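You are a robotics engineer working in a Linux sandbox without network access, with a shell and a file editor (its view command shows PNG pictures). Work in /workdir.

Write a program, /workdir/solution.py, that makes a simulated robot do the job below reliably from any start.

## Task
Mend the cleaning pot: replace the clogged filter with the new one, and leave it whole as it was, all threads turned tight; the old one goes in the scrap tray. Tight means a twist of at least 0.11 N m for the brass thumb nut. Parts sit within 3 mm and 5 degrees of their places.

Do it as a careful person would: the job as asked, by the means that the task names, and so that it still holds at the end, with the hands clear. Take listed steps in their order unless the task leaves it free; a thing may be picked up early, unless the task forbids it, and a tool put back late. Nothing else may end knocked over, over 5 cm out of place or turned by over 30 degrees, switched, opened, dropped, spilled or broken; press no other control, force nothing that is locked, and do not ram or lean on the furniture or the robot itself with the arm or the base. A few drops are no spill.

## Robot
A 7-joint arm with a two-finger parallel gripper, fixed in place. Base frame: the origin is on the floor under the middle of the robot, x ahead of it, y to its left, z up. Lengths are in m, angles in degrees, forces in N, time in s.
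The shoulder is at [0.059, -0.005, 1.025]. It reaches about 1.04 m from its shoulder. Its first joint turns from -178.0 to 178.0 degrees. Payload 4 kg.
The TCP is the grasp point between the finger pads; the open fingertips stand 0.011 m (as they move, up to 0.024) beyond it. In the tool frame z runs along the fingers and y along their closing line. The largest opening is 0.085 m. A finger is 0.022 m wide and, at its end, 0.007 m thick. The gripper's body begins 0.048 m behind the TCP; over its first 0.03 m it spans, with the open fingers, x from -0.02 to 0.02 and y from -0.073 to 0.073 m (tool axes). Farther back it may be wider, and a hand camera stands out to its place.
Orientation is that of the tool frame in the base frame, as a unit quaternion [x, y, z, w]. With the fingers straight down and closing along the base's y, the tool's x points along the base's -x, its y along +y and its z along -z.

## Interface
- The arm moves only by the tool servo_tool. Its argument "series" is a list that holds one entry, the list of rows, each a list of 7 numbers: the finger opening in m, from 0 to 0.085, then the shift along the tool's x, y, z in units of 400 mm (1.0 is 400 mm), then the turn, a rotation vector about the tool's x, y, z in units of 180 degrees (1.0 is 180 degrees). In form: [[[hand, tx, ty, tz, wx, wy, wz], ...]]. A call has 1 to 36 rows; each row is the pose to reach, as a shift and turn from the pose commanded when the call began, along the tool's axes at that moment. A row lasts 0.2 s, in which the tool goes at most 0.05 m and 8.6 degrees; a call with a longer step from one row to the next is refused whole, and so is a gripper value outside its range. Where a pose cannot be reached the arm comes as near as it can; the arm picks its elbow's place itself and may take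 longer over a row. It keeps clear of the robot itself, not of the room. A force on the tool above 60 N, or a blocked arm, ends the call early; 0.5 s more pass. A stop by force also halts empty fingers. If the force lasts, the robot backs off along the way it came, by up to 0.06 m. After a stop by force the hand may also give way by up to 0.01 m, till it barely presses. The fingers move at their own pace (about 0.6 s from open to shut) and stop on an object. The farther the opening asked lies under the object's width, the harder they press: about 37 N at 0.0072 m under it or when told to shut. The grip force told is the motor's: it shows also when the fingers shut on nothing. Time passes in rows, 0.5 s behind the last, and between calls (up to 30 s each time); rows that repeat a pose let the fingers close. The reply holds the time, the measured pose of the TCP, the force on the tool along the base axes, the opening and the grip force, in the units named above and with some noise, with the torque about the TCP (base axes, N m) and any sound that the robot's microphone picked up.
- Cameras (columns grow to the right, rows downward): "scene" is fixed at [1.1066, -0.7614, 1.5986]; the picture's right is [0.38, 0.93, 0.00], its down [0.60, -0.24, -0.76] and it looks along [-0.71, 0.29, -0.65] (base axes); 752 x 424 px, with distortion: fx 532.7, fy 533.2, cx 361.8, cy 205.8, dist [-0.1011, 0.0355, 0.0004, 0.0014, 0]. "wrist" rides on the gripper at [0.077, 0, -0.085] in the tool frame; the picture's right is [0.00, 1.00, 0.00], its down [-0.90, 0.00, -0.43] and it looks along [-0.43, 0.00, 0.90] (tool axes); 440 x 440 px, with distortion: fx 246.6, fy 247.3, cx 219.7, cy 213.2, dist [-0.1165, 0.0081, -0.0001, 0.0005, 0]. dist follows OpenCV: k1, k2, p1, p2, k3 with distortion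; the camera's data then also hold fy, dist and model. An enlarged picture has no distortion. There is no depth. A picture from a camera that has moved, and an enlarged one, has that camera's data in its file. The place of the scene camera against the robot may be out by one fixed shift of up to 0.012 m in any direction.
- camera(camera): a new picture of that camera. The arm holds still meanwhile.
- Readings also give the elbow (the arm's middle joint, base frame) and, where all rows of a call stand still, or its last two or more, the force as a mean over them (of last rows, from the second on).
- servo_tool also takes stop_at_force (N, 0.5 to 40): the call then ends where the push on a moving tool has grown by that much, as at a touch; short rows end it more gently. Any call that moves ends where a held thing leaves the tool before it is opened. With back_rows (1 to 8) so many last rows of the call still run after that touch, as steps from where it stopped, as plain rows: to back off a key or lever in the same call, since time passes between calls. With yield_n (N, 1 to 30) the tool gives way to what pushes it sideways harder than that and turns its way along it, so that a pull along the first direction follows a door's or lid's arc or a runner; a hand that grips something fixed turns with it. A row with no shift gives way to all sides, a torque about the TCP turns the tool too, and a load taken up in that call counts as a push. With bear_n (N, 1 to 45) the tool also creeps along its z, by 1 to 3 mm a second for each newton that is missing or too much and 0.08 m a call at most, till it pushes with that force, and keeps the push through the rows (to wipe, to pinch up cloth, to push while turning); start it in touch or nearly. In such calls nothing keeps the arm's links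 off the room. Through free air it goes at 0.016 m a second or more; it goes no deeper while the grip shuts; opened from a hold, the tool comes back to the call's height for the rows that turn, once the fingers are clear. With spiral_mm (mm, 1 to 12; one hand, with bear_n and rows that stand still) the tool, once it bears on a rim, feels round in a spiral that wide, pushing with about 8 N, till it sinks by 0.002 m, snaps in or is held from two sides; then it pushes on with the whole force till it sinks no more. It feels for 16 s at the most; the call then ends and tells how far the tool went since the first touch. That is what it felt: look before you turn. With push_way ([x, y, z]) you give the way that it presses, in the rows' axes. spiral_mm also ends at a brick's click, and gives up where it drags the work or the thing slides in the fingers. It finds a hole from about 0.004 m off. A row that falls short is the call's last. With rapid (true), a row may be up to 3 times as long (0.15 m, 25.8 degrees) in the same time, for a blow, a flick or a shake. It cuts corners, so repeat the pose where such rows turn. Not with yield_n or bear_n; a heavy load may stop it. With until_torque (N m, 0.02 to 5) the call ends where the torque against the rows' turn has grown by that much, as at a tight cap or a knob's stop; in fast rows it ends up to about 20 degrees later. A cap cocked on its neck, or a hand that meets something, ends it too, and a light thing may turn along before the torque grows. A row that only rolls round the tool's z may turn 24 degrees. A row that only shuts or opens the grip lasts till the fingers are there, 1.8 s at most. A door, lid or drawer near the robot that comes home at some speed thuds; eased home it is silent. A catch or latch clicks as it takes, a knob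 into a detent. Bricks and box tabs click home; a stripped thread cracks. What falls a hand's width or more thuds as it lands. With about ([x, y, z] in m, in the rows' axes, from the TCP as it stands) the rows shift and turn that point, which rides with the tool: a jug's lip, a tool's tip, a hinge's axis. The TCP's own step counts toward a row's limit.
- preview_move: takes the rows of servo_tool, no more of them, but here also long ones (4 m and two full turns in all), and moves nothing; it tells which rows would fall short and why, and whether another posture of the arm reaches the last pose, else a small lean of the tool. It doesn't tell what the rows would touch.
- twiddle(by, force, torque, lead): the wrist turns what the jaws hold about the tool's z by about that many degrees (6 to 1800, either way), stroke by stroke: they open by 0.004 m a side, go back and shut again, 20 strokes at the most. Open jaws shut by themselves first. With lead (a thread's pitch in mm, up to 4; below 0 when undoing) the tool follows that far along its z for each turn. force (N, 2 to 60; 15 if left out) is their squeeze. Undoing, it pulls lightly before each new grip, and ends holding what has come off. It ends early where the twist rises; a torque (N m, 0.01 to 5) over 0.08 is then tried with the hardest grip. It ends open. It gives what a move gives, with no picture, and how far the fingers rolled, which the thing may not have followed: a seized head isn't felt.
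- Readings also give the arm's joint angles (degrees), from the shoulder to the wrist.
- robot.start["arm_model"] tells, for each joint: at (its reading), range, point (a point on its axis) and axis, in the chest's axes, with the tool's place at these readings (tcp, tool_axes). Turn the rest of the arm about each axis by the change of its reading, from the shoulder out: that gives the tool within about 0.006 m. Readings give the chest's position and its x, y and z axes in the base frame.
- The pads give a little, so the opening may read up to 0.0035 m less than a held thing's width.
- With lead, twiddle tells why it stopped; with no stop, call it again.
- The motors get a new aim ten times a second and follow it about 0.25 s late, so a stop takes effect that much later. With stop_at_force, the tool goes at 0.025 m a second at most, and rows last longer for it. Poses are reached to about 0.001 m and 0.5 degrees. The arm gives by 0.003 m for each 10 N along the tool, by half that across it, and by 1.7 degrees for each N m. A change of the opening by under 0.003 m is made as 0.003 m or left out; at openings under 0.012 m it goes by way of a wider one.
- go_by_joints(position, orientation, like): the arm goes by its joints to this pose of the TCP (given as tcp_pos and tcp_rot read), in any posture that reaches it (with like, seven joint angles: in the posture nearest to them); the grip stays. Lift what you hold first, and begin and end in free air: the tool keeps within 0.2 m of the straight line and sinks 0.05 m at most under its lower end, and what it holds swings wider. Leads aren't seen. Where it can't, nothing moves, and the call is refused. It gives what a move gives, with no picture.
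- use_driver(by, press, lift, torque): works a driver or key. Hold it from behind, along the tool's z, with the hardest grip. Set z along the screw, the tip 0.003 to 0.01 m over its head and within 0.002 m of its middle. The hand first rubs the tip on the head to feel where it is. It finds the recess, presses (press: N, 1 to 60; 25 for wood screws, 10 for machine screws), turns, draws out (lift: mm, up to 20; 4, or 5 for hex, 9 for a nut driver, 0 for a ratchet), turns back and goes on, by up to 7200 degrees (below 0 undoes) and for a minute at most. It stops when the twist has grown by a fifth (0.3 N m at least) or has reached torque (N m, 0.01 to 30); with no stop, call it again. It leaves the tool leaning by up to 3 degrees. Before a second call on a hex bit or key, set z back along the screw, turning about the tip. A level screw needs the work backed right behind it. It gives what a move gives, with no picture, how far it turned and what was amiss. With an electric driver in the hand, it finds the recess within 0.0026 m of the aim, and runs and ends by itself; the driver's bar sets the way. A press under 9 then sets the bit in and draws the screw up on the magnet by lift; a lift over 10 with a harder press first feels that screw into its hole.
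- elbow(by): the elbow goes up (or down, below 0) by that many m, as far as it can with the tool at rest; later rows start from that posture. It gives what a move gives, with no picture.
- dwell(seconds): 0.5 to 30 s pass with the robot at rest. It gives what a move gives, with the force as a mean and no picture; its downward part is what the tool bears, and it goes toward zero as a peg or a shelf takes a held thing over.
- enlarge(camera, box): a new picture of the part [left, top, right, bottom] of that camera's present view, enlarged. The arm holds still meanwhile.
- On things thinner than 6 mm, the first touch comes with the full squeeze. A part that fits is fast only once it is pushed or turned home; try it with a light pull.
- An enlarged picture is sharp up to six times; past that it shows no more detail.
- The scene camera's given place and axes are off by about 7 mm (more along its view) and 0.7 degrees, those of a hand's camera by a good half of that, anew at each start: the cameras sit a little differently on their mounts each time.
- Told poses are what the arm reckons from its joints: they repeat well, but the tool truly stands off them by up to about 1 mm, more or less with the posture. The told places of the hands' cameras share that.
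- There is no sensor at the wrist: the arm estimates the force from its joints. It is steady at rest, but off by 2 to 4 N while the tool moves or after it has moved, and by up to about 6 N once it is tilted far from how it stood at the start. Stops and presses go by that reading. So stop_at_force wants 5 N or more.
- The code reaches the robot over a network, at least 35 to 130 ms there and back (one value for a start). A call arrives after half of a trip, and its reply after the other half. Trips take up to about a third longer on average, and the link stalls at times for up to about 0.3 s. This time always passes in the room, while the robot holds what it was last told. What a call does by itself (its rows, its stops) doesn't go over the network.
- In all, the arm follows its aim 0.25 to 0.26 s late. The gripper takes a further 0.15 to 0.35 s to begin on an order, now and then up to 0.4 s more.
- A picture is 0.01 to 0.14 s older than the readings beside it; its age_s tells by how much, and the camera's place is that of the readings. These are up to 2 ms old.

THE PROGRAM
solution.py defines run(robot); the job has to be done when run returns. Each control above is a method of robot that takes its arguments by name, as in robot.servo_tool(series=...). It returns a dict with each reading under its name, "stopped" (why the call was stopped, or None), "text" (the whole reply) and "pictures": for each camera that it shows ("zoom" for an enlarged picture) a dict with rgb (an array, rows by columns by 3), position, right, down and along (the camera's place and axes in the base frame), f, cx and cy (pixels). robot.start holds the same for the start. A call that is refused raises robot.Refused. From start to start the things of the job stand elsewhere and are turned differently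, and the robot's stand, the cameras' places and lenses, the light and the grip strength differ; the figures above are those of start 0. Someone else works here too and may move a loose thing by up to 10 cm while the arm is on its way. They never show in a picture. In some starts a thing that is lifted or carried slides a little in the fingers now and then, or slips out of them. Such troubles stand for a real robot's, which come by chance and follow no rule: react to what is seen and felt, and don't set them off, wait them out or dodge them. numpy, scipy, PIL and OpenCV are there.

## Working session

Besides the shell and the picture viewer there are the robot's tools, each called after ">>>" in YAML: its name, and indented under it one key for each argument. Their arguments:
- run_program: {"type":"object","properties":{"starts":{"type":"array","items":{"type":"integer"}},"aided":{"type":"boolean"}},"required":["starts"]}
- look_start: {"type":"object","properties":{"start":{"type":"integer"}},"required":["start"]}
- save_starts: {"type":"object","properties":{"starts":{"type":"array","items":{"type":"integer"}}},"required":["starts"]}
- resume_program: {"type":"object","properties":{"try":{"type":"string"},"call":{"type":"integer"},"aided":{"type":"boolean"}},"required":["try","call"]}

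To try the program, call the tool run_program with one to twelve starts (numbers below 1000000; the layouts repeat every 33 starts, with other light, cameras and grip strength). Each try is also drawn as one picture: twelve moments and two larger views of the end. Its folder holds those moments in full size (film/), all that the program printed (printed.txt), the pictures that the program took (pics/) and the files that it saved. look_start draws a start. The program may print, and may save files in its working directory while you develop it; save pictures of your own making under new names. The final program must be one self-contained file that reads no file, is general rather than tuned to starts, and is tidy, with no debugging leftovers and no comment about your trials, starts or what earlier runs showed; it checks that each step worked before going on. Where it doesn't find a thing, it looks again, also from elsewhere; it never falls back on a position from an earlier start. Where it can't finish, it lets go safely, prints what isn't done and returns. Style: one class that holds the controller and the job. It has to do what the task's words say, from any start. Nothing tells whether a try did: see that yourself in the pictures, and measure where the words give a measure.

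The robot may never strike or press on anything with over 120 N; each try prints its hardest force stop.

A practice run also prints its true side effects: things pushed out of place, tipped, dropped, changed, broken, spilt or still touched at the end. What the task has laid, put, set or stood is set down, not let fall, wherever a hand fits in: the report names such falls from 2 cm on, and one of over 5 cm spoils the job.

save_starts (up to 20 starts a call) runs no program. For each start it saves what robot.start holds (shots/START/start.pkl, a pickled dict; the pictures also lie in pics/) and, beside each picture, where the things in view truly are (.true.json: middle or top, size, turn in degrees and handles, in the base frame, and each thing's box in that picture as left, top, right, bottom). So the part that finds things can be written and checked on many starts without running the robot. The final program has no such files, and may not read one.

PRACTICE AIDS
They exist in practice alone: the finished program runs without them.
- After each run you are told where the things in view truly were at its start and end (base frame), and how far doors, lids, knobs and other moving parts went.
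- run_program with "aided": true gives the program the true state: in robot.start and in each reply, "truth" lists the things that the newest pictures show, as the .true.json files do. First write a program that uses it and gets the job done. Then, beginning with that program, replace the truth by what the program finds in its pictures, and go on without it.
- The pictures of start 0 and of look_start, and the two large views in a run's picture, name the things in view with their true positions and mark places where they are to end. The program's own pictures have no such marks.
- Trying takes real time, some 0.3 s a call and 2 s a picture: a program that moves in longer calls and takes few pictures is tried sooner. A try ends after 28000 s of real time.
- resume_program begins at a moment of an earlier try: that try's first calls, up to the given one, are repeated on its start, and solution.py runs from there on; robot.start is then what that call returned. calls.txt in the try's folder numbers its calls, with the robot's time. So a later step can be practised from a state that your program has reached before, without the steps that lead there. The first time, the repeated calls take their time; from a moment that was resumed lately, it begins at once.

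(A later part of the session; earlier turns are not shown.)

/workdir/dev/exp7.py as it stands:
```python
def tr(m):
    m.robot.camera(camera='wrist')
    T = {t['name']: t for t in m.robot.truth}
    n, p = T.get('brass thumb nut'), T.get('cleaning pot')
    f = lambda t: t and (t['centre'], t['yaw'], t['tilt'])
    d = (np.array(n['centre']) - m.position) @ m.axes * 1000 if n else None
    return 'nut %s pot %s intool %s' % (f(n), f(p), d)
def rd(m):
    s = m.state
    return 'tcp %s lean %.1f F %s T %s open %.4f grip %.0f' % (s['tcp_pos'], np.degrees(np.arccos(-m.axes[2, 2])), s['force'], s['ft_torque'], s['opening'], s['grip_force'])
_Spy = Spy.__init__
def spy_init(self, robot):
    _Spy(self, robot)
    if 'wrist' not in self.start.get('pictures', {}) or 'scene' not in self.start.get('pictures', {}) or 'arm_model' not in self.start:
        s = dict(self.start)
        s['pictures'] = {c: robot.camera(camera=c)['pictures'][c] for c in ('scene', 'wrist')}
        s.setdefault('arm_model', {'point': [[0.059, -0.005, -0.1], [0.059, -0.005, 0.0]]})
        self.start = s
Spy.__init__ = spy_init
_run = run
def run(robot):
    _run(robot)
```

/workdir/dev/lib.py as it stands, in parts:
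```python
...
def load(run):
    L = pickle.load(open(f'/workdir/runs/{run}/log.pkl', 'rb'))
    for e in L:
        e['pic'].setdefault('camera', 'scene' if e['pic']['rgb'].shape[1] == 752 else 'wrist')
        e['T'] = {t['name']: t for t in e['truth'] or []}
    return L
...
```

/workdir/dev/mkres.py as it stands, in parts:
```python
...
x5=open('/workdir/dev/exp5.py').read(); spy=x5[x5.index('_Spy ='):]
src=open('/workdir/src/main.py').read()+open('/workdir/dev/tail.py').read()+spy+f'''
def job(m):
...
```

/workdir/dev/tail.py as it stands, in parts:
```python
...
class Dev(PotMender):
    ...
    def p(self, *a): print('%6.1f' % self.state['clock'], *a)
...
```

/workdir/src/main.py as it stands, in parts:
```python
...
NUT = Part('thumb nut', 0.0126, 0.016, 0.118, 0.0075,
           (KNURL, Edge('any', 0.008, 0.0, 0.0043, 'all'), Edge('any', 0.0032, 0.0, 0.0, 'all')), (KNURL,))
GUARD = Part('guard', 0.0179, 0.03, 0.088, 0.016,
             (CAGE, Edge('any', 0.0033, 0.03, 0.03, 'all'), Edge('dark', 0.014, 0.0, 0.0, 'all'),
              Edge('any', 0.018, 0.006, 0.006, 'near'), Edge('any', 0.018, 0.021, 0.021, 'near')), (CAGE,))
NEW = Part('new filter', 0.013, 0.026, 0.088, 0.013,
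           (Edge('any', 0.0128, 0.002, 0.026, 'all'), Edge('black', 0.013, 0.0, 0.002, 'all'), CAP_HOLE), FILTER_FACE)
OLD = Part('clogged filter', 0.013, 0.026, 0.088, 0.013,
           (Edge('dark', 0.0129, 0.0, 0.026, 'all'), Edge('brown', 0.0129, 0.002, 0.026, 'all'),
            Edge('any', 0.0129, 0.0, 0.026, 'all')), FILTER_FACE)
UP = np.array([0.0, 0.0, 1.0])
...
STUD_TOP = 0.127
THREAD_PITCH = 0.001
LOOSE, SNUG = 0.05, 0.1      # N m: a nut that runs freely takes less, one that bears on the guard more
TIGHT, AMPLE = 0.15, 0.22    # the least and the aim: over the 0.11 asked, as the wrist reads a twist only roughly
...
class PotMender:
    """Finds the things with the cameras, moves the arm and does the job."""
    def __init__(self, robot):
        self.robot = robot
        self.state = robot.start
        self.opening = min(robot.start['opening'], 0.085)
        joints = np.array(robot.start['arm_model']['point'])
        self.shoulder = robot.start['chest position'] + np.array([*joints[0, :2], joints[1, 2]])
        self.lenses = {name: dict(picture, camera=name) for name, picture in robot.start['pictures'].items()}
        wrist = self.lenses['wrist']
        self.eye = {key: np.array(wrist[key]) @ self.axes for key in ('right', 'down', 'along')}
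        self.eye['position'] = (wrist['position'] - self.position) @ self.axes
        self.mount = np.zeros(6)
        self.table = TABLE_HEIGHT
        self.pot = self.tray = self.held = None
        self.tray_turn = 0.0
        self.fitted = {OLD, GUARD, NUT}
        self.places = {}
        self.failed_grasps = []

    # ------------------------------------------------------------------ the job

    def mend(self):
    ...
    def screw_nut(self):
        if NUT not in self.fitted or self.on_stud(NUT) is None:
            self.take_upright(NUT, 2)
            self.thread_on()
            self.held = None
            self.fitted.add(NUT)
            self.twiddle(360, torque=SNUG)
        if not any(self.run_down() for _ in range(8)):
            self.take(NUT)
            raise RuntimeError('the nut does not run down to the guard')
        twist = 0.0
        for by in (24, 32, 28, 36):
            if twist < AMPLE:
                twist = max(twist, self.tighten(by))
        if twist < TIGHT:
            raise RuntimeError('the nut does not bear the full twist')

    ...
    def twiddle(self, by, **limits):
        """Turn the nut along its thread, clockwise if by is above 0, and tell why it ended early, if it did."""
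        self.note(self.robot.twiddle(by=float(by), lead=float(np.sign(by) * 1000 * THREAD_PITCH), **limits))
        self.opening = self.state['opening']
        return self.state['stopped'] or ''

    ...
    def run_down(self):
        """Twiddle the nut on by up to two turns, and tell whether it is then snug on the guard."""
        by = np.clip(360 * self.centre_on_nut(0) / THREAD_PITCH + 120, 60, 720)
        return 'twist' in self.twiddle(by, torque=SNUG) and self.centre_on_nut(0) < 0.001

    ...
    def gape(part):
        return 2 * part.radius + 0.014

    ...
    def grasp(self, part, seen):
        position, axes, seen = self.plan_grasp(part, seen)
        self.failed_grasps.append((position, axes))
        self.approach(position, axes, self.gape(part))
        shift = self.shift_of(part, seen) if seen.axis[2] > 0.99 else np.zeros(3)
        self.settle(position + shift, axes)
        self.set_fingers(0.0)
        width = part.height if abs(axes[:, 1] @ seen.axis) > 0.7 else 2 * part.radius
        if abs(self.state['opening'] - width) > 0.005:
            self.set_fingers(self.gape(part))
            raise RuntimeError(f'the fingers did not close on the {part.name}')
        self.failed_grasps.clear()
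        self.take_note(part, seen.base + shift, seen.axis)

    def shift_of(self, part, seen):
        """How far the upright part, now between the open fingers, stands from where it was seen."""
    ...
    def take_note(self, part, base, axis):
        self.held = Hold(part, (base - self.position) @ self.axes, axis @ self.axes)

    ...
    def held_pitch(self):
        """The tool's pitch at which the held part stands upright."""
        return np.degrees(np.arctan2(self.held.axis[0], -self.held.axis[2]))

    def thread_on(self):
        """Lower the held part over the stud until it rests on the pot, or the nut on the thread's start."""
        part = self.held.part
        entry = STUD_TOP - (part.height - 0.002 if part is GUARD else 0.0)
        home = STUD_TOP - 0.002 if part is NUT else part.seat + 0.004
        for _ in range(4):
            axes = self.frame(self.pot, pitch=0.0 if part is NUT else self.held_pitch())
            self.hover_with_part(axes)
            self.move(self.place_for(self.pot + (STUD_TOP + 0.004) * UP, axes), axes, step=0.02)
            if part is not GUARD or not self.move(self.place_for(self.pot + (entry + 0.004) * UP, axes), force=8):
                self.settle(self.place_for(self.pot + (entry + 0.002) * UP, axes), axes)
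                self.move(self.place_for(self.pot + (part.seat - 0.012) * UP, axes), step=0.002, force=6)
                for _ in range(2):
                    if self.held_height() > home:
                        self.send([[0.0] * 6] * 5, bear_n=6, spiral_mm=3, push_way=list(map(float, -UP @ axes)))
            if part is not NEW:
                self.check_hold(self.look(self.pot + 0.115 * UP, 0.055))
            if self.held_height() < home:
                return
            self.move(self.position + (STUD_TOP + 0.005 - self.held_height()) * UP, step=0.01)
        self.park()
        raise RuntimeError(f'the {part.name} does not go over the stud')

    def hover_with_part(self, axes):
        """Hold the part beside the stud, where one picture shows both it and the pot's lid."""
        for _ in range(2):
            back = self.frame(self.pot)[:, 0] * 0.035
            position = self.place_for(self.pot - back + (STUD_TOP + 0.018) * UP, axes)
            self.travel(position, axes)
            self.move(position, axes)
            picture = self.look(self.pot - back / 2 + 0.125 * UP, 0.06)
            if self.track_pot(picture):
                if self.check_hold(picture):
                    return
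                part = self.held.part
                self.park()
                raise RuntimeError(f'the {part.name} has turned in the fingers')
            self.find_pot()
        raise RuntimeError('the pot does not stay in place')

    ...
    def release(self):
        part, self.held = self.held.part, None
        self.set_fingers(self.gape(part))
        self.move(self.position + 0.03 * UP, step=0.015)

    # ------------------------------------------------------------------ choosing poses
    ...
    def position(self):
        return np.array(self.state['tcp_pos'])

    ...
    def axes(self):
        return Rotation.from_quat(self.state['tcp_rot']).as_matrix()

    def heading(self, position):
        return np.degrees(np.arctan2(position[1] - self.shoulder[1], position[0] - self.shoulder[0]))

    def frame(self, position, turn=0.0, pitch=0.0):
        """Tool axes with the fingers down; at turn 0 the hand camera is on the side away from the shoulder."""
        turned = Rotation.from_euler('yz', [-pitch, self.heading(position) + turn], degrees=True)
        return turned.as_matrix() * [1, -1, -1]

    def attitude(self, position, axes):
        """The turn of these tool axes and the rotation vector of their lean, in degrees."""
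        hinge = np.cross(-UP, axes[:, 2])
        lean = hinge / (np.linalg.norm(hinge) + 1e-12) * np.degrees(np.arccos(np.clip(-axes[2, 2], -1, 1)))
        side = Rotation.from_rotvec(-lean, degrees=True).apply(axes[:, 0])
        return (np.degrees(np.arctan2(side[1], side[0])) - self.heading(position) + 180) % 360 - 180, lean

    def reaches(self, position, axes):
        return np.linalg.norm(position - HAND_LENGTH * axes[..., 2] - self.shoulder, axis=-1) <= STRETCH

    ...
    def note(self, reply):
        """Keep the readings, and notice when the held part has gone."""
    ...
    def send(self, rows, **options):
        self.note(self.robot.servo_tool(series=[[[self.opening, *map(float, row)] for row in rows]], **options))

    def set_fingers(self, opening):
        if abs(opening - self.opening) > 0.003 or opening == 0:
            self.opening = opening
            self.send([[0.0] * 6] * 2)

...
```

```bash
cd /workdir && cp src/main.py dev/main_050.py && python3 - <<'EOF'
s=open('src/main.py').read()
def rep(a,b):
    global s
    assert s.count(a)==1,(a,s.count(a)); s=s.replace(a,b)
rep("""        self.places = {}
        self.failed_grasps = []
""","""        self.places = {}
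        self.spins = dict.fromkeys((NUT, GUARD, OLD, NEW), 0.0)
        self.failed_grasps = []
""")
rep("""        self.failed_grasps.clear()
        self.take_note(part, seen.base + shift, seen.axis)
""","""        self.failed_grasps.clear()
        self.spins[part] -= self.yaw()
        self.take_note(part, seen.base + shift, seen.axis)
""")
rep("""        part, self.held = self.held.part, None
        self.set_fingers(self.gape(part))
""","""        part, self.held = self.held.part, None
        self.spins[part] += self.yaw()
        self.set_fingers(self.gape(part))
""")
rep("""    def thread_on(self):
""","""    def fitting_turn(self):
        \"\"\"The tool's turn over the pot that sets the guard's windows as they were; the other parts have no front.\"\"\"
        turn = (180 - self.spins[GUARD] - self.heading(self.pot)) % 360 - 180
        return turn if self.held.part is GUARD and self.held.axis[2] < -0.99 and abs(turn) < 100 else 0.0

    def thread_on(self):
""")
rep("axes = self.frame(self.pot, pitch=0.0 if part is NUT else self.held_pitch())","axes = self.frame(self.pot, self.fitting_turn(), 0.0 if part is NUT else self.held_pitch())")
rep("back = self.frame(self.pot)[:, 0] * 0.035","back = np.cross(UP, axes[:, 1]) * 0.035")
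rep("""    def reaches(self, position, axes):
""","""    def yaw(self):
        return self.heading(self.position) + self.attitude(self.position, self.axes)[0]

    def reaches(self, position, axes):
""")
open('src/main.py','w').write(s)
import numpy as np
from scipy.spatial.transform import Rotation
A=Rotation.from_euler('yz',[-15,40],degrees=True).as_matrix()*[1,-1,-1]; B=Rotation.from_euler('yz',[0,40],degrees=True).as_matrix()*[1,-1,-1]
print(np.cross([0,0,1],A[:,1]),B[:,0])
EOF
cat > dev/j17.py <<'EOF'
def gy(m, tag):
    m.robot.camera(camera='wrist')
    T = {t['name'][-5:]: t['yaw'] for t in m.robot.truth if 'yaw' in t}
    m.p('X', tag, 'pot', T.get('g pot'), 'guard', T.get('guard'), 'nut', T.get('b nut'))
def job(m):
    for name in ('tighten', 'run_down', 'release', 'lifts_off'):
        def wrap(f=getattr(m, name), name=name):
            def g(*a):
                r = f(*a); gy(m, '%s %s z %.1f' % (name, r if name != 'tighten' else round(r, 2), 1000 * (m.position[2] - 0.858))); return r
            return g
        setattr(m, name, wrap())
    f0 = m.fitting_turn
    def ft():
        t = f0(); m.p('X turn', m.held.part.name, round(t, 1)); return t
    m.fitting_turn = ft
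    m.mend()
EOF
cat src/main.py dev/tail.py dev/exp7.py dev/j17.py > solution.py
```

```text
[ 0.76604444  0.64278761 -0.        ] [0.76604444 0.64278761 0.        ]
```

>>> run_program:
  starts: [70,82,94,97,102,105,109]
  aided: true

```text
start 70: the program ran to its end; ended at 708 s after 278 calls; force stops 0; side effects: none; picture: runs/051_start70/film.png
truly, at the start (base frame, m): cleaning pot middle [0.28, -0.663, 0.803], turned 164.0 degrees; new filter middle [0.375, -0.584, 0.753], turned -92.0 degrees; blue filter guard middle [0.276, -0.662, 0.843], turned 164.0 degrees; brass thumb nut middle [0.276, -0.662, 0.866], turned 164.0 degrees; scrap tray top [0.068, -0.587, 0.744], turned -168.0 degrees; scrap tray middle [0.068, -0.587, 0.749], turned -168.0 degrees
truly, at the end (base frame, m): cleaning pot middle [0.28, -0.663, 0.803], turned 164.0 degrees; new filter middle [0.277, -0.662, 0.841], turned -106.0 degrees; blue filter guard middle [0.276, -0.662, 0.843], turned 162.0 degrees; brass thumb nut middle [0.277, -0.663, 0.866], turned -18.0 degrees; clogged filter middle [0.058, -0.582, 0.757], turned 143.0 degrees; scrap tray top [0.068, -0.587, 0.744], turned -168.0 degrees; scrap tray middle [0.068, -0.587, 0.749], turned -168.0 degrees
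The pot is mended and the clogged filter lies in the scrap tray.

start 82: the program ran to its end; ended at 651 s after 271 calls; force stops 0; side effects: none; picture: runs/051_start82/film.png
truly, at the start (base frame, m): cleaning pot middle [0.2, -0.495, 0.803], turned 172.0 degrees; new filter middle [0.378, -0.57, 0.753], turned -76.0 degrees; blue filter guard middle [0.197, -0.494, 0.843], turned 172.0 degrees; brass thumb nut middle [0.197, -0.494, 0.866], turned 172.0 degrees; clogged filter middle [0.197, -0.494, 0.841], turned 172.0 degrees; scrap tray top [0.069, -0.582, 0.744], turned 175.0 degrees
truly, at the end (base frame, m): cleaning pot middle [0.2, -0.495, 0.803], turned 172.0 degrees; new filter middle [0.197, -0.494, 0.841], turned -76.0 degrees; blue filter guard middle [0.197, -0.495, 0.843], turned 173.0 degrees; brass thumb nut middle [0.197, -0.494, 0.866], turned 158.0 degrees; clogged filter middle [0.062, -0.577, 0.757], turned 157.0 degrees; scrap tray top [0.069, -0.582, 0.744], turned 175.0 degrees; scrap tray middle [0.069, -0.582, 0.749], turned 175.0 degrees
The pot is mended and the clogged filter lies in the scrap tray.

start 94: the program ran to its end; ended at 702 s after 270 calls; force stops 0; side effects: none; picture: runs/051_start94/film.png
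truly, at the start (base frame, m): cleaning pot middle [0.391, -0.568, 0.803], turned 172.0 degrees; new filter middle [0.522, -0.644, 0.753], turned -122.0 degrees; blue filter guard middle [0.388, -0.568, 0.843], turned 172.0 degrees; brass thumb nut middle [0.388, -0.568, 0.866], turned 172.0 degrees; scrap tray top [0.221, -0.597, 0.744], turned 177.0 degrees; scrap tray middle [0.221, -0.597, 0.749], turned 177.0 degrees
truly, at the end (base frame, m): cleaning pot middle [0.392, -0.568, 0.803], turned 172.0 degrees; new filter middle [0.388, -0.568, 0.841], turned -112.0 degrees; blue filter guard middle [0.388, -0.568, 0.843], turned 171.0 degrees; brass thumb nut middle [0.388, -0.567, 0.866], turned 144.0 degrees; clogged filter middle [0.214, -0.593, 0.757], turned 71.0 degrees; scrap tray top [0.221, -0.597, 0.744], turned 177.0 degrees; scrap tray middle [0.221, -0.597, 0.749], turned 177.0 degrees
Setback (put the clogged filter in the scrap tray): the clogged filter slipped out of the fingers
The pot is mended and the clogged filter lies in the scrap tray.

start 97: the program ran to its end; ended at 682 s after 297 calls; force stops 0; side effects: none; picture: runs/051_start97/film.png
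truly, at the start (base frame, m): cleaning pot middle [0.289, -0.521, 0.803], turned -157.0 degrees; new filter middle [0.417, -0.543, 0.753], turned -102.0 degrees; blue filter guard middle [0.285, -0.523, 0.843], turned -157.0 degrees; brass thumb nut middle [0.285, -0.523, 0.866], turned -157.0 degrees; scrap tray top [0.122, -0.519, 0.744], turned -173.0 degrees
truly, at the end (base frame, m): cleaning pot middle [0.289, -0.521, 0.803], turned -157.0 degrees; new filter middle [0.286, -0.523, 0.841], turned -111.0 degrees; blue filter guard middle [0.286, -0.523, 0.843], turned -165.0 degrees; brass thumb nut middle [0.286, -0.523, 0.866], turned 174.0 degrees; clogged filter middle [0.113, -0.525, 0.757], turned 171.0 degrees; scrap tray top [0.122, -0.519, 0.744], turned -173.0 degrees; scrap tray middle [0.122, -0.519, 0.749], turned -173.0 degrees
Setback (fit the guard): the guard is no longer where it was
The pot is mended and the clogged filter lies in the scrap tray.

start 102: the program ran to its end; ended at 680 s after 282 calls; force stops 0; side effects: none; picture: runs/051_start102/film.png
truly, at the start (base frame, m): cleaning pot middle [0.156, -0.368, 0.803], turned 131.0 degrees; new filter middle [0.311, -0.539, 0.753], turned -97.0 degrees; blue filter guard middle [0.153, -0.366, 0.843], turned 131.0 degrees; brass thumb nut middle [0.153, -0.366, 0.866], turned 131.0 degrees; clogged filter middle [0.153, -0.366, 0.841], turned 131.0 degrees; scrap tray top [0.021, -0.528, 0.744], turned -174.0 degrees; scrap tray middle [0.021, -0.528, 0.749], turned -174.0 degrees
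truly, at the end (base frame, m): cleaning pot middle [0.16, -0.363, 0.803], turned 91.0 degrees; new filter middle [0.16, -0.36, 0.841], turned -153.0 degrees; blue filter guard middle [0.16, -0.36, 0.843], turned 91.0 degrees; brass thumb nut middle [0.16, -0.36, 0.866], turned 45.0 degrees; clogged filter middle [0.014, -0.525, 0.757], turned 117.0 degrees; scrap tray top [0.021, -0.528, 0.744], turned -174.0 degrees; scrap tray middle [0.021, -0.528, 0.749], turned -174.0 degrees
The pot is mended and the clogged filter lies in the scrap tray.

start 105: the program ran to its end; ended at 759 s after 340 calls; force stops 0; side effects: none; picture: runs/051_start105/film.png
truly, at the start (base frame, m): cleaning pot middle [0.282, -0.546, 0.803], turned 180.0 degrees; new filter middle [0.429, -0.655, 0.753], turned -95.0 degrees; blue filter guard middle [0.279, -0.546, 0.843], turned 180.0 degrees; brass thumb nut middle [0.279, -0.546, 0.866], turned 180.0 degrees; clogged filter middle [0.279, -0.546, 0.841], turned 180.0 degrees; scrap tray top [0.12, -0.596, 0.744], turned -174.0 degrees
truly, at the end (base frame, m): cleaning pot middle [0.282, -0.546, 0.803], turned 179.0 degrees; new filter middle [0.279, -0.546, 0.841], turned -139.0 degrees; blue filter guard middle [0.279, -0.546, 0.843], turned -170.0 degrees; brass thumb nut middle [0.279, -0.546, 0.866], turned 166.0 degrees; clogged filter middle [0.112, -0.592, 0.757], turned 166.0 degrees; scrap tray top [0.12, -0.596, 0.744], turned -174.0 degrees; scrap tray middle [0.12, -0.596, 0.749], turned -174.0 degrees
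Setback (fit the new filter): the new filter slipped out of the fingers
The pot is mended and the clogged filter lies in the scrap tray.

start 109: the program ran to its end; ended at 692 s after 286 calls; force stops 0; side effects: none; picture: runs/051_start109/film.png
truly, at the start (base frame, m): cleaning pot middle [0.332, -0.445, 0.803], turned -177.0 degrees; new filter middle [0.354, -0.588, 0.753], turned -95.0 degrees; blue filter guard middle [0.329, -0.445, 0.843], turned -177.0 degrees; brass thumb nut middle [0.329, -0.445, 0.866], turned -177.0 degrees; scrap tray top [0.063, -0.543, 0.744], turned -160.0 degrees
truly, at the end (base frame, m): cleaning pot middle [0.332, -0.445, 0.803], turned -177.0 degrees; new filter middle [0.329, -0.445, 0.841], turned -92.0 degrees; blue filter guard middle [0.329, -0.445, 0.843], turned -167.0 degrees; brass thumb nut middle [0.329, -0.445, 0.866], turned 145.0 degrees; clogged filter middle [0.065, -0.545, 0.757], turned 154.0 degrees; scrap tray top [0.063, -0.543, 0.744], turned -160.0 degrees; scrap tray middle [0.063, -0.543, 0.749], turned -160.0 degrees
The pot is mended and the clogged filter lies in the scrap tray.
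```

```bash
cd /workdir && cp dev/main_050.py solution.py && for s in 102 105 109 97 70 82 94; do echo == $s; grep " X " runs/051_start$s/log.txt | sed 's/^ *//' | cut -c1-100; done
```

```text
== 102
282.8 X lifts_off True z 39.9 pot 136.0 guard 136.0 nut 140.0
297.8 X release None z -61.4 pot 136.0 guard 136.0 nut 136.0
326.3 X release None z -51.8 pot 136.0 guard 138.0 nut 136.0
356.6 X release None z -51.9 pot 136.0 guard 138.0 nut 136.0
378.0 X turn new filter 0.0
396.1 X release None z 31.7 pot 136.0 guard 138.0 nut 136.0
415.1 X turn guard 0.4
431.1 X release None z 34.6 pot 136.0 guard 135.0 nut 136.0
449.0 X turn thumb nut 0.0
542.5 X run_down False z 29.6 pot 92.0 guard 93.0 nut 154.0
600.0 X run_down False z 27.5 pot 93.0 guard 93.0 nut 152.0
655.0 X run_down True z 26.2 pot 92.0 guard 92.0 nut 71.0
663.2 X tighten 0.2 z 25.8 pot 92.0 guard 92.0 nut 55.0
677.0 X tighten 0.24 z 25.1 pot 91.0 guard 91.0 nut 45.0
== 105
278.6 X lifts_off True z 44.3 pot 180.0 guard 180.0 nut -84.0
294.4 X release None z -59.1 pot 180.0 guard 180.0 nut 175.0
322.9 X release None z -51.9 pot 180.0 guard -177.0 nut 175.0
355.5 X release None z -56.1 pot 180.0 guard -177.0 nut 175.0
412.9 X release None z -56.6 pot 180.0 guard -177.0 nut 175.0
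446.9 X release None z -62.7 pot 180.0 guard -177.0 nut 175.0
466.3 X turn new filter 0.0
487.3 X release None z 30.9 pot 180.0 guard -177.0 nut 175.0
507.7 X turn guard 0.4
524.2 X release None z 35.0 pot 180.0 guard -170.0 nut 175.0
542.3 X turn thumb nut 0.0
634.9 X run_down False z 30.2 pot 180.0 guard -170.0 nut -174.0
695.5 X run_down False z 27.5 pot 179.0 guard -170.0 nut -174.0
744.8 X run_down True z 25.2 pot 179.0 guard -170.0 nut 180.0
756.3 X tighten 0.28 z 21.8 pot 179.0 guard -170.0 nut 166.0
== 109
298.6 X lifts_off True z 41.4 pot -177.0 guard -177.0 nut -169.0
314.4 X release None z -60.4 pot -177.0 guard -177.0 nut 152.0
344.9 X release None z -51.4 pot -177.0 guard 178.0 nut 152.0
377.6 X release None z -50.8 pot -177.0 guard 178.0 nut 152.0
403.1 X turn new filter 0.0
419.4 X release None z 32.0 pot -177.0 guard 178.0 nut 152.0
441.3 X turn guard -0.1
456.7 X release None z 36.1 pot -177.0 guard -167.0 nut 152.0
474.2 X turn thumb nut 0.0
564.3 X run_down False z 29.1 pot -177.0 guard -167.0 nut 166.0
627.0 X run_down False z 26.2 pot -177.0 guard -167.0 nut 166.0
678.0 X run_down True z 25.8 pot -177.0 guard -167.0 nut 161.0
689.1 X tighten 0.35 z 25.9 pot -177.0 guard -167.0 nut 145.0
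== 97
286.5 X lifts_off True z 46.6 pot -157.0 guard -157.0 nut -68.0
301.9 X release None z -59.9 pot -157.0 guard -157.0 nut -145.0
332.7 X release None z -51.4 pot -157.0 guard -162.0 nut -145.0
363.1 X release None z -52.1 pot -157.0 guard -162.0 nut -145.0
384.5 X turn new filter 0.0
405.9 X release None z 32.6 pot -157.0 guard -162.0 nut -145.0
442.1 X turn guard 6.8
455.9 X release None z 37.9 pot -157.0 guard -165.0 nut -145.0
472.1 X turn thumb nut 0.0
560.9 X run_down False z 29.3 pot -157.0 guard -165.0 nut -161.0
622.7 X run_down False z 28.9 pot -157.0 guard -165.0 nut -164.0
671.7 X run_down True z 26.9 pot -157.0 guard -165.0 nut -170.0
679.4 X tighten 0.44 z 23.6 pot -157.0 guard -165.0 nut 174.0
== 70
305.2 X lifts_off True z 46.6 pot 164.0 guard 164.0 nut 170.0
323.5 X release None z -61.0 pot 164.0 guard 164.0 nut 12.0
357.0 X release None z -52.7 pot 164.0 guard 174.0 nut 12.0
389.6 X release None z -52.0 pot 164.0 guard 174.0 nut 12.0
412.0 X turn new filter 0.0
430.4 X release None z 31.4 pot 164.0 guard 174.0 nut 12.0
448.7 X turn guard -0.3
463.9 X release None z 37.4 pot 164.0 guard 162.0 nut 12.0
482.6 X turn thumb nut 0.0
587.5 X run_down False z 29.3 pot 165.0 guard 162.0 nut 7.0
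650.0 X run_down False z 28.1 pot 164.0 guard 162.0 nut 5.0
676.1 X run_down False z 27.4 pot 165.0 guard 162.0 nut 37.0
697.9 X run_down True z 26.9 pot 164.0 guard 162.0 nut 1.0
705.7 X tighten 0.34 z 23.4 pot 164.0 guard 162.0 nut -18.0
== 82
273.9 X lifts_off True z 46.4 pot 172.0 guard 172.0 nut -91.0
289.4 X release None z -60.6 pot 172.0 guard 172.0 nut -162.0
319.3 X release None z -51.6 pot 172.0 guard -169.0 nut -162.0
354.3 X release None z -51.4 pot 172.0 guard -169.0 nut -162.0
375.8 X turn new filter 0.0
393.5 X release None z 31.0 pot 172.0 guard -169.0 nut -162.0
413.5 X turn guard -0.1
427.2 X release None z 34.5 pot 172.0 guard 173.0 nut -162.0
443.0 X turn thumb nut 0.0
533.8 X run_down False z 29.6 pot 172.0 guard 173.0 nut -180.0
592.7 X run_down False z 28.0 pot 172.0 guard 173.0 nut 180.0
640.7 X run_down True z 26.8 pot 172.0 guard 173.0 nut 172.0
648.7 X tighten 0.26 z 26.4 pot 172.0 guard 173.0 nut 158.0
== 94
276.9 X lifts_off True z 46.6 pot 172.0 guard 172.0 nut -106.0
293.3 X release None z -59.5 pot 172.0 guard 172.0 nut 162.0
327.5 X release None z -50.5 pot 172.0 guard -173.0 nut 162.0
380.9 X release None z -53.6 pot 172.0 guard -173.0 nut 162.0
403.0 X turn new filter 0.0
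423.9 X release None z 31.8 pot 172.0 guard -173.0 nut 162.0
442.6 X turn guard -0.4
458.3 X release None z 37.6 pot 172.0 guard 171.0 nut 162.0
475.3 X turn thumb nut 0.0
581.3 X run_down False z 31.7 pot 172.0 guard 171.0 nut 165.0
644.9 X run_down False z 29.3 pot 172.0 guard 171.0 nut 165.0
691.8 X run_down True z 27.9 pot 172.0 guard 171.0 nut 156.0
699.6 X tighten 0.28 z 24.2 pot 172.0 guard 171.0 nut 144.0
```

```bash
cd /workdir && grep "twiddle\|gap \|STEP\| X " runs/051_start102/log.txt | grep -v "fit \|settle" | cut -c1-230
```

```text
   0.0 STEP measure the pot real 0
  37.2 STEP find the scrap tray real 32
  46.4 STEP find the new filter real 44
  56.1 STEP take the thumb nut off real 65
  74.8   gap -0.17 [-0.7, -0.9, -1.0] [('pot', 131.0), ('nut', 131.0)]
 134.6   twiddle -750 None -750.0 [0.1541, -0.3657, 0.8867] j7 83.7 [('pot', 131.0, 0, 0.803), ('nut', 159.0, 0, 0.868)]
 143.6   gap 1.63 [-0.9, -0.5, 1.1] [('pot', 131.0), ('nut', 159.0)]
 203.3   twiddle -750 None -750.0 [0.1542, -0.3657, 0.8902] j7 89.0 [('pot', 131.0, 0, 0.803), ('nut', -172.0, 0, 0.87)]
 213.4   gap 3.74 [-0.3, -0.1, 0.4] [('pot', 131.0), ('nut', -172.0)]
 277.1   twiddle -750 the twist at the wrist rose to the torque asked for -671.0 [0.1548, -0.3651, 0.8905] j7 26.5 [('pot', 136.0, 0, 0.803), ('nut', 140.0, 0, 0.872)]
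 282.8 X lifts_off True z 39.9 pot 136.0 guard 136.0 nut 140.0
 297.8 X release None z -61.4 pot 136.0 guard 136.0 nut 136.0
 297.8 STEP take the guard off real 431
 326.3 X release None z -51.8 pot 136.0 guard 138.0 nut 136.0
 326.3 STEP put the clogged filter in the scrap tray real 466
 356.6 X release None z -51.9 pot 136.0 guard 138.0 nut 136.0
 378.0 X turn new filter 0.0
 396.1 X release None z 31.7 pot 136.0 guard 138.0 nut 136.0
 415.1 X turn guard 0.4
 431.1 X release None z 34.6 pot 136.0 guard 135.0 nut 136.0
 432.2 STEP screw the thumb nut tight real 575
 449.0 X turn thumb nut 0.0
 481.6   twiddle 360 None 360.0 [0.1579, -0.3569, 0.8894] j7 -136.2 [('pot', 92.0, 0, 0.803), ('nut', 158.0, 0, 0.871)]
 493.0   gap 5.47 [-1.1, 0.7, 2.0] [('pot', 92.0), ('nut', 158.0)]
 542.5   twiddle 720.0 None 720.0 [0.1607, -0.36, 0.8876] j7 -135.0 [('pot', 92.0, 0, 0.803), ('nut', 154.0, 0, 0.869)]
 542.5 X run_down False z 29.6 pot 92.0 guard 93.0 nut 154.0
 550.8   gap 3.55 [-0.2, 0.1, 1.1] [('pot', 92.0), ('nut', 154.0)]
 600.0   twiddle 720.0 None 720.0 [0.1601, -0.3592, 0.8855] j7 -134.2 [('pot', 93.0, 0, 0.803), ('nut', 152.0, 0, 0.867)]
 600.0 X run_down False z 27.5 pot 93.0 guard 93.0 nut 152.0
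 609.2   gap 1.36 [-0.4, -0.3, 0.3] [('pot', 93.0), ('nut', 152.0)]
 650.0   twiddle 608.8704598119098 the twist at the wrist rose to the torque asked for 423.0 [0.1597, -0.3597, 0.884] j7 -52.7 [('pot', 92.0, 0, 0.803), ('nut', 71.0, 0, 0.866)]
 655.0   gap -0.08 [-0.3, -0.3, 1.1] [('pot', 92.0), ('nut', 71.0)]
 655.0 X run_down True z 26.2 pot 92.0 guard 92.0 nut 71.0
 656.2   gap -0.12 [-0.4, -0.2, 1.1] [('pot', 92.0), ('nut', 71.0)]
 663.2 X tighten 0.2 z 25.8 pot 92.0 guard 92.0 nut 55.0
 669.1   gap -0.14 [-1.2, -0.2, 0.7] [('pot', 92.0), ('nut', 55.0)]
 677.0 X tighten 0.24 z 25.1 pot 91.0 guard 91.0 nut 45.0
 677.0 STEP clear the hand real 870
```

```bash
cd /workdir && awk '$1>=430 && $1<=494' runs/051_start102/log.txt | cut -c1-260; awk '$2>=440 && $2<=494' runs/051_start102/calls.txt | awk '{printf "%s:%s:%s ", $1,$2,$4}'; python3 - <<'EOF'
import pickle
L=pickle.load(open('/workdir/runs/051_start102/log.pkl','rb'))
print()
for i,e in enumerate(L):
    r=e['r']
    if 430<=r['clock']<=494:
        T={t['name'][-5:]:(t.get('centre'),t.get('yaw'),t.get('tilt')) for t in e['truth'] if t['name'] in('cleaning pot','brass thumb nut')}
        print(i,r['clock'],e['tag'][:30],r['tcp_pos'],r['force'],r['opening'],T)
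EOF
```

```text
 431.1 X release None z 34.6 pot 136.0 guard 135.0 nut 136.0
 432.2   fit 46 track_pot<on_stud<fit_on d [ 0.09 -0.17  0.  ] q 0.84
 432.2   fit 46 track_pot<on_stud<fit_on d [ 0.07 -0.35  0.  ] q 0.94
 432.2   fit 46 on_stud<fit_on d [-0.01 -0.09 -2.87] q 0.99
 432.2 STEP screw the thumb nut tight real 575
 436.7   recognise 47 thumb nut [ 320.15 -424.18  740.1 ] (array([ 319.84, -424.78,  740.1 ]), array([0., 0., 1.]), 'q 1.00') ('TRUE', [0.32, -0.426, 0.748], 136.0, 0)
 436.7   plan [ 319.84 -424.78  766.6 ] turn 0 lean [0. 0.] room 46.5
 445.8   fit 48 shift_of<grasp<take<take_upright d [ 0.04 -0.2   0.  ] q 1.00
 445.8   settle grasp<take<take_upright<screw_nut [ 0.18 -0.28  0.2 ] 0.0s
 447.4   held thumb nut [ 0.43  0.13 26.2 ] [-0.01 -0.   -1.  ] 0.0255 j567 [-14.2, 40.9, 11.8]
 449.0 X turn thumb nut 0.0
 452.9   fit 49 track_pot<hover_with_part<thread_on<screw_nut d [-0.08  0.16  0.  ] q 0.86
 452.9   fit 49 track_pot<hover_with_part<thread_on<screw_nut d [-0.08  0.18  0.  ] q 0.93
 452.9   fit 49 check_hold<hover_with_part<thread_on<screw_nut d [-0.39  0.21 -0.08] q 0.91
 452.9   fit 49 check_hold<hover_with_part<thread_on<screw_nut d [-0.37  0.15  0.  ] q 0.90
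 452.9   held thumb nut [ 0.19  0.45 26.2 ] [-0.01 -0.   -1.  ] 0.0255 j567 [-8.1, 48.7, 9.1]
 456.2   settle thread_on<screw_nut [-0.12  0.39 -0.2 ] 2.2s
 457.9   stop move<thread_on<screw_nut [0.1546, -0.3636, 0.89] [-0.6, 0.3, 1.1] stopped in row 5: the force on the tool  []
 458.9   fit 50 check_hold<thread_on<screw_nut d [ 0.26  0.39 -0.54] q 0.92
 458.9   fit 50 check_hold<thread_on<screw_nut d [0.35 0.02 0.  ] q 0.91
 458.9   held thumb nut [ 0.26  0.11 26.2 ] [-0.01 -0.   -1.  ] 0.0252 j567 [-11.0, 47.1, 11.4]
 481.6   twiddle 360 None 360.0 [0.1579, -0.3569, 0.8894] j7 -136.2 [('pot', 92.0, 0, 0.803), ('nut', 158.0, 0, 0.871)]
 482.7   fit 51 track_pot<on_stud<centre_on_nut<centre_on_nut d [6.   5.82 0.  ] q 0.64
 482.7   fit 51 track_pot<on_stud<centre_on_nut<centre_on_nut d [6.53 5.14 0.  ] q 0.69
 482.7   fit 51 on_stud<centre_on_nut<centre_on_nut<run_down d [-0.21  0.35  1.78] q 1.00
 490.7   fit 52 track_pot<on_stud<centre_on_nut<centre_on_nut d [-0.36  0.35  0.  ] q 0.66
 490.7   fit 52 track_pot<on_stud<centre_on_nut<centre_on_nut d [-0.13 -0.09  0.  ] q 0.74
 490.7   fit 52 on_stud<centre_on_nut<centre_on_nut<run_down d [-0.2   0.12  2.47] q 0.98
 493.0   settle centre_on_nut<centre_on_nut<run_down<g [-0.11 -0.44  0.07] 2.3s
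 493.0   gap 5.47 [-1.1, 0.7, 2.0] [('pot', 92.0), ('nut', 158.0)]
206:442.3:servo_tool 207:444.8:servo_tool 208:445.8:dwell 209:445.8:enlarge 210:447.4:servo_tool 211:449.0:servo_tool 212:451.1:servo_tool 213:451.9:servo_tool 214:452.9:dwell 215:452.9:enlarge 216:454.0:servo_tool 217:454.8:servo_tool 218:455.5:servo_tool 219:456.2:servo_tool 220:457.9:servo_tool 221:458.9:dwell 222:459.0:enlarge 223:481.6:twiddle 224:481.7:camera 225:482.7:dwell 226:482.8:enlarge 227:487.8:servo_tool 228:489.6:servo_tool 229:490.7:dwell 230:490.7:enlarge 231:491.5:servo_tool 232:492.3:servo_tool 233:493.0:servo_tool 
46 432.2 on_stud<fit_on [0.1544, -0.3638, 0.8921] [-1.7, 0.0, 0.9] 0.0495 {'g pot': ([0.157, -0.367, 0.803], 136.0, 0), 'b nut': ([0.32, -0.426, 0.748], 136.0, 0)}
47 436.7 confirm<search<find<take [0.3104, -0.4102, 0.9343] [-0.9, 0.5, 0.9] 0.0495 {'g pot': ([0.157, -0.367, 0.803], 136.0, 0), 'b nut': ([0.32, -0.426, 0.748], 136.0, 0)}
48 445.8 shift_of<grasp<take<take_uprig [0.3197, -0.4247, 0.7664] [-0.5, -1.0, 0.9] 0.0396 {'g pot': ([0.157, -0.367, 0.803], 136.0, 0), 'b nut': ([0.32, -0.426, 0.748], 136.0, 0)}
49 452.9 hover_with_part<thread_on<scre [0.1455, -0.3296, 0.9118] [-1.1, 0.5, 0.3] 0.0255 {'g pot': ([0.157, -0.367, 0.803], 136.0, 0), 'b nut': ([0.145, -0.331, 0.894], 119.0, 1)}
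50 458.9 thread_on<screw_nut [0.1545, -0.3636, 0.89] [1.9, -0.1, 0.8] 0.0252 {'g pot': ([0.157, -0.367, 0.804], 136.0, 0), 'b nut': ([0.155, -0.365, 0.872], 119.0, 0)}
51 482.7 on_stud<centre_on_nut<centre_o [0.1579, -0.3569, 0.8894] [-1.3, 0.0, 0.4] 0.0387 {'g pot': ([0.161, -0.363, 0.803], 92.0, 0), 'b nut': ([0.16, -0.36, 0.871], 158.0, 0)}
52 490.7 on_stud<centre_on_nut<centre_o [0.1598, -0.359, 0.8885] [-0.4, 1.1, 0.8] 0.0387 {'g pot': ([0.161, -0.363, 0.803], 92.0, 0), 'b nut': ([0.16, -0.36, 0.871], 158.0, 0)}
```

```bash
cd /workdir && cat > dev/j18.py <<'EOF'
def st(m, tag):
    m.note(m.robot.dwell(seconds=0.6)); m.p('X', tag, tr(m), '|', rd(m), m.state.get('mean force'))
def job(m):
    m.opening = 0.0
    st(m, 'start')
    for k in range(6):
        m.send([[0, 0, 0, 0, 0, t / 180] for t in (4, 8)]); st(m, 'roll %d' % (8 * k + 8))
    m.set_fingers(m.gape(NUT)); st(m, 'open')
EOF
cat src/main.py dev/tail.py dev/exp7.py dev/j18.py > solution.py
```

```text
(no output)
```

>>> resume_program:
  try: "051_start102"
  call: 222
  aided: true

```text
start 102: the program ran to its end; ended at 476 s after 25 calls; force stops 0; side effects: none; picture: runs/052_start102/film.png
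truly, at the start (base frame, m): cleaning pot middle [0.156, -0.368, 0.803], turned 131.0 degrees; new filter middle [0.311, -0.539, 0.753], turned -97.0 degrees; blue filter guard middle [0.153, -0.366, 0.843], turned 131.0 degrees; brass thumb nut middle [0.153, -0.366, 0.866], turned 131.0 degrees; clogged filter middle [0.153, -0.366, 0.841], turned 131.0 degrees; scrap tray top [0.021, -0.528, 0.744], turned -174.0 degrees; scrap tray middle [0.021, -0.528, 0.749], turned -174.0 degrees
truly, at the end (base frame, m): cleaning pot middle [0.156, -0.368, 0.803], turned 134.0 degrees; new filter middle [0.154, -0.365, 0.841], turned -109.0 degrees; blue filter guard middle [0.154, -0.365, 0.843], turned 134.0 degrees; brass thumb nut middle [0.154, -0.365, 0.872], turned 71.0 degrees; scrap tray middle [0.021, -0.528, 0.749], turned -174.0 degrees
```

```bash
cd /workdir && grep " X \|Trace\|Error" runs/052_start102/log.txt | cut -c1-330
```

```text
 460.2 X start nut ([0.155, -0.365, 0.872], 119.0, 0) pot ([0.157, -0.367, 0.804], 136.0, 0) intool [ 1.57 -0.13 17.89] | tcp [0.1546, -0.3636, 0.8899] lean 0.5 F [1.9, -0.2, 0.8] T [0.02, -0.25, -0.1] open 0.0252 grip 39 [1.92, -0.1, 0.77]
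 462.4 X roll 8 nut ([0.154, -0.365, 0.872], 111.0, 0) pot ([0.157, -0.367, 0.804], 136.0, 0) intool [ 1.41  0.68 18.  ] | tcp [0.1546, -0.3636, 0.89] lean 0.3 F [2.8, 0.0, 1.0] T [0.03, -0.12, -0.06] open 0.0255 grip 40 [2.84, 0.03, 1.04]
 464.6 X roll 16 nut ([0.154, -0.365, 0.872], 104.0, 0) pot ([0.157, -0.367, 0.804], 136.0, 0) intool [ 1.49  0.53 17.99] | tcp [0.1546, -0.3636, 0.89] lean 0.3 F [2.6, -1.2, 1.0] T [0.23, -0.23, -0.05] open 0.0255 grip 40 [2.57, -1.18, 1.03]
 466.7 X roll 24 nut ([0.154, -0.365, 0.872], 95.0, 0) pot ([0.156, -0.368, 0.804], 135.0, 0) intool [ 1.05  0.17 17.8 ] | tcp [0.1544, -0.364, 0.8898] lean 0.2 F [2.1, -1.0, -0.1] T [-0.01, -0.01, -0.08] open 0.0255 grip 40 [2.15, -1.09, -0.35]
 468.9 X roll 32 nut ([0.154, -0.365, 0.872], 87.0, 0) pot ([0.156, -0.368, 0.804], 135.0, 0) intool [ 1.04  0.01 17.9 ] | tcp [0.1544, -0.364, 0.8899] lean 0.3 F [1.0, -1.2, -0.7] T [-0.02, -0.27, -0.13] open 0.0255 grip 40 [0.97, -1.21, -0.54]
 471.1 X roll 40 nut ([0.154, -0.365, 0.872], 80.0, 0) pot ([0.156, -0.368, 0.804], 135.0, 0) intool [ 1.12  0.26 17.7 ] | tcp [0.1548, -0.3641, 0.8897] lean 0.3 F [2.0, -2.5, 0.6] T [0.18, -0.24, -0.05] open 0.0255 grip 40 [2.11, -2.21, 0.71]
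 473.2 X roll 48 nut ([0.154, -0.365, 0.872], 72.0, 0) pot ([0.156, -0.368, 0.804], 134.0, 0) intool [ 1.11  0.07 17.7 ] | tcp [0.1547, -0.3641, 0.8897] lean 0.1 F [1.9, -2.5, 0.0] T [0.22, -0.3, -0.05] open 0.0255 grip 40 [1.94, -2.4, 0.07]
 475.8 X open nut ([0.154, -0.365, 0.872], 71.0, 0) pot ([0.156, -0.368, 0.803], 134.0, 0) intool [ 1.41 -0.75 17.9 ] | tcp [0.1542, -0.3634, 0.8899] lean 0.1 F [-0.9, 0.5, 0.1] T [0.05, -0.21, -0.09] open 0.0396 grip 0 [-0.86, 0.53, 0.13]
```

```bash
cd /workdir && cat > dev/j18.py <<'EOF'
def st(m, tag):
    m.note(m.robot.dwell(seconds=0.6)); m.p('X', tag, tr(m), '|', rd(m))
def job(m):
    m.opening = 0.0
    for by in (45, 45, 90, 180):
        PotMender.twiddle(m, by, torque=SNUG); st(m, 'tw %d strokes %s' % (by, m.state.get('strokes')))
EOF
cat src/main.py dev/tail.py dev/exp7.py dev/j18.py > solution.py
```

```text
(no output)
```

>>> resume_program:
  try: "051_start102"
  call: 222
  aided: true

```text
start 102: the program ran to its end; ended at 502 s after 14 calls; force stops 0; side effects: none; picture: runs/053_start102/film.png
truly, at the start (base frame, m): cleaning pot middle [0.156, -0.368, 0.803], turned 131.0 degrees; new filter middle [0.311, -0.539, 0.753], turned -97.0 degrees; blue filter guard middle [0.153, -0.366, 0.843], turned 131.0 degrees; brass thumb nut middle [0.153, -0.366, 0.866], turned 131.0 degrees; clogged filter middle [0.153, -0.366, 0.841], turned 131.0 degrees; scrap tray top [0.021, -0.528, 0.744], turned -174.0 degrees; scrap tray middle [0.021, -0.528, 0.749], turned -174.0 degrees
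truly, at the end (base frame, m): cleaning pot middle [0.154, -0.369, 0.803], turned 132.0 degrees; new filter middle [0.152, -0.366, 0.841], turned -111.0 degrees; blue filter guard middle [0.152, -0.366, 0.843], turned 132.0 degrees; brass thumb nut middle [0.152, -0.366, 0.871], turned 119.0 degrees; clogged filter middle [0.014, -0.525, 0.757], turned 117.0 degrees; scrap tray top [0.021, -0.528, 0.744], turned -174.0 degrees; scrap tray middle [0.021, -0.528, 0.749], turned -174.0 degrees
```

```bash
cd /workdir && grep " X \|Trace\|Error" runs/053_start102/log.txt | cut -c1-330; cat > dev/j18.py <<'EOF'
def st(m, tag):
    m.note(m.robot.dwell(seconds=0.6)); m.p('X', tag, tr(m), '|', rd(m))
def job(m):
    m.opening = 0.0
    PotMender.twiddle(m, 360, torque=SNUG); st(m, 'tw strokes %s' % (m.state.get('strokes')))
EOF
cat src/main.py dev/tail.py dev/exp7.py dev/j18.py > solution.py
```

```text
 466.0 X tw 45 strokes 1 nut ([0.152, -0.366, 0.872], 75.0, 0) pot ([0.155, -0.369, 0.803], 132.0, 0) intool [ 2.42 -0.02 18.01] | tcp [0.1533, -0.3639, 0.89] lean 0.3 F [-1.0, -0.5, 0.6] T [0.12, -0.24, -0.13] open 0.0384 grip 0
 473.6 X tw 45 strokes 1 nut ([0.152, -0.366, 0.872], 30.0, 0) pot ([0.154, -0.369, 0.803], 132.0, 0) intool [ 2.35 -0.89 18.2 ] | tcp [0.1541, -0.3646, 0.8902] lean 0.2 F [-0.4, -1.0, 0.5] T [0.22, -0.1, 0.01] open 0.0387 grip 0
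 482.2 X tw 90 strokes 2 nut ([0.152, -0.366, 0.871], -60.0, 0) pot ([0.154, -0.369, 0.803], 132.0, 0) intool [ 2.35 -0.26 18.82] | tcp [0.153, -0.3683, 0.8898] lean 0.6 F [-0.7, 0.4, 1.9] T [-0.04, -0.18, -0.1] open 0.0387 grip 0
 502.3 X tw 180 strokes 2 nut ([0.152, -0.366, 0.871], 119.0, 0) pot ([0.154, -0.369, 0.803], 132.0, 0) intool [ 0.12 -0.21 18.6 ] | tcp [0.1524, -0.3661, 0.8896] lean 0.5 F [-0.9, 0.1, -0.3] T [-0.03, -0.13, -0.1] open 0.0387 grip 0
```

>>> resume_program:
  try: "051_start102"
  call: 222
  aided: true

```text
start 102: the program ran to its end; ended at 483 s after 5 calls; force stops 0; side effects: none; picture: runs/054_start102/film.png
truly, at the start (base frame, m): cleaning pot middle [0.156, -0.368, 0.803], turned 131.0 degrees; new filter middle [0.311, -0.539, 0.753], turned -97.0 degrees; blue filter guard middle [0.153, -0.366, 0.843], turned 131.0 degrees; brass thumb nut middle [0.153, -0.366, 0.866], turned 131.0 degrees; clogged filter middle [0.153, -0.366, 0.841], turned 131.0 degrees; scrap tray top [0.021, -0.528, 0.744], turned -174.0 degrees; scrap tray middle [0.021, -0.528, 0.749], turned -174.0 degrees
truly, at the end (base frame, m): cleaning pot middle [0.161, -0.359, 0.803], turned 85.0 degrees; new filter middle [0.161, -0.356, 0.841], turned -158.0 degrees; blue filter guard middle [0.161, -0.356, 0.843], turned 85.0 degrees; brass thumb nut middle [0.161, -0.355, 0.871], turned 179.0 degrees; clogged filter middle [0.014, -0.525, 0.757], turned 117.0 degrees; scrap tray top [0.021, -0.528, 0.744], turned -174.0 degrees; scrap tray middle [0.021, -0.528, 0.749], turned -174.0 degrees
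```

```bash
cd /workdir && grep " X \|Trace\|Error" runs/054_start102/log.txt | cut -c1-330
```

```text
 482.8 X tw strokes 3 nut ([0.161, -0.355, 0.871], 179.0, 0) pot ([0.161, -0.359, 0.803], 85.0, 0) intool [ 2.79  3.32 18.99] | tcp [0.1585, -0.3585, 0.89] lean 0.2 F [-1.3, 0.5, 0.3] T [-0.02, -0.2, -0.07] open 0.0384 grip 0
```

```bash
cd /workdir && cp src/main.py dev/main_051_spin.py && cp dev/main_050.py src/main.py && python3 - <<'EOF'
import pickle
s=open('src/main.py').read()
a="""            self.twiddle(360, torque=SNUG)
"""
assert s.count(a)==1
s=s.replace(a,"""            self.twiddle(FIRST_STROKE, torque=SNUG)
""")
a="""THREAD_PITCH = 0.001
"""
s=s.replace(a,a+"""FIRST_STROKE = 20            # just starts the nut: until the fingers have opened once, the pot may turn along
""")
open('src/main.py','w').write(s)
e=pickle.load(open('runs/051_start102/log.pkl','rb'))[50]
open('dev/j18.py','w').write('''def st(m, tag):
    m.note(m.robot.dwell(seconds=0.6)); m.p('X', tag, tr(m), '|', rd(m))
def job(m):
    m.opening = 0.0; m.mount = np.array(%r); m.table = %r; m.pot = np.array(%r); m.fitted = {NEW, GUARD, NUT}
    PotMender.twiddle(m, FIRST_STROKE, torque=SNUG); st(m, 'first')
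    for k in range(2):
        r = m.run_down(); st(m, 'run_down %%s' %% r)
''' % (e['mount'].tolist(), float(e['table']), e['pot'].tolist()))
EOF
cat src/main.py dev/tail.py dev/exp7.py dev/j18.py > solution.py
```

```text
(no output)
```

>>> resume_program:
  try: "051_start102"
  call: 222
  aided: true

```text
start 102: the program ran to its end; ended at 580 s after 26 calls; force stops 0; side effects: none; picture: runs/055_start102/film.png
truly, at the start (base frame, m): cleaning pot middle [0.156, -0.368, 0.803], turned 131.0 degrees; new filter middle [0.311, -0.539, 0.753], turned -97.0 degrees; blue filter guard middle [0.153, -0.366, 0.843], turned 131.0 degrees; brass thumb nut middle [0.153, -0.366, 0.866], turned 131.0 degrees; clogged filter middle [0.153, -0.366, 0.841], turned 131.0 degrees; scrap tray top [0.021, -0.528, 0.744], turned -174.0 degrees; scrap tray middle [0.021, -0.528, 0.749], turned -174.0 degrees
truly, at the end (base frame, m): cleaning pot middle [0.157, -0.367, 0.803], turned 135.0 degrees; new filter middle [0.154, -0.365, 0.841], turned -109.0 degrees; blue filter guard middle [0.154, -0.365, 0.843], turned 135.0 degrees; brass thumb nut middle [0.154, -0.365, 0.868], turned 97.0 degrees; clogged filter middle [0.014, -0.525, 0.757], turned 117.0 degrees; scrap tray top [0.021, -0.528, 0.744], turned -174.0 degrees; scrap tray middle [0.021, -0.528, 0.749], turned -174.0 degrees
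```

```bash
cd /workdir && grep " X \|Trace\|Error" runs/055_start102/log.txt | cut -c1-250
```

```text
 465.1 X first nut ([0.154, -0.365, 0.872], 100.0, 0) pot ([0.157, -0.367, 0.803], 135.0, 0) intool [ 1.37 -0.94 17.79] | tcp [0.1533, -0.3636, 0.8898] lean 0.4 F [-0.3, 0.5, 0.3] T [-0.03, -0.15, -0.18] open 0.0384 grip 0
 519.3 X run_down False nut ([0.154, -0.365, 0.87], 99.0, 0) pot ([0.157, -0.367, 0.803], 135.0, 0) intool [-0.47 -0.67 18.21] | tcp [0.1546, -0.3643, 0.8882] lean 0.3 F [-0.1, 0.3, 0.3] T [0.02, -0.08, -0.01] open 0.0393 grip 0
 580.4 X run_down False nut ([0.154, -0.365, 0.868], 97.0, 0) pot ([0.157, -0.367, 0.803], 135.0, 0) intool [ 0.26 -0.57 18.9 ] | tcp [0.1546, -0.3652, 0.8869] lean 0.3 F [0.0, 0.1, 1.5] T [0.07, -0.06, -0.06] open 0.0393 grip 0
```

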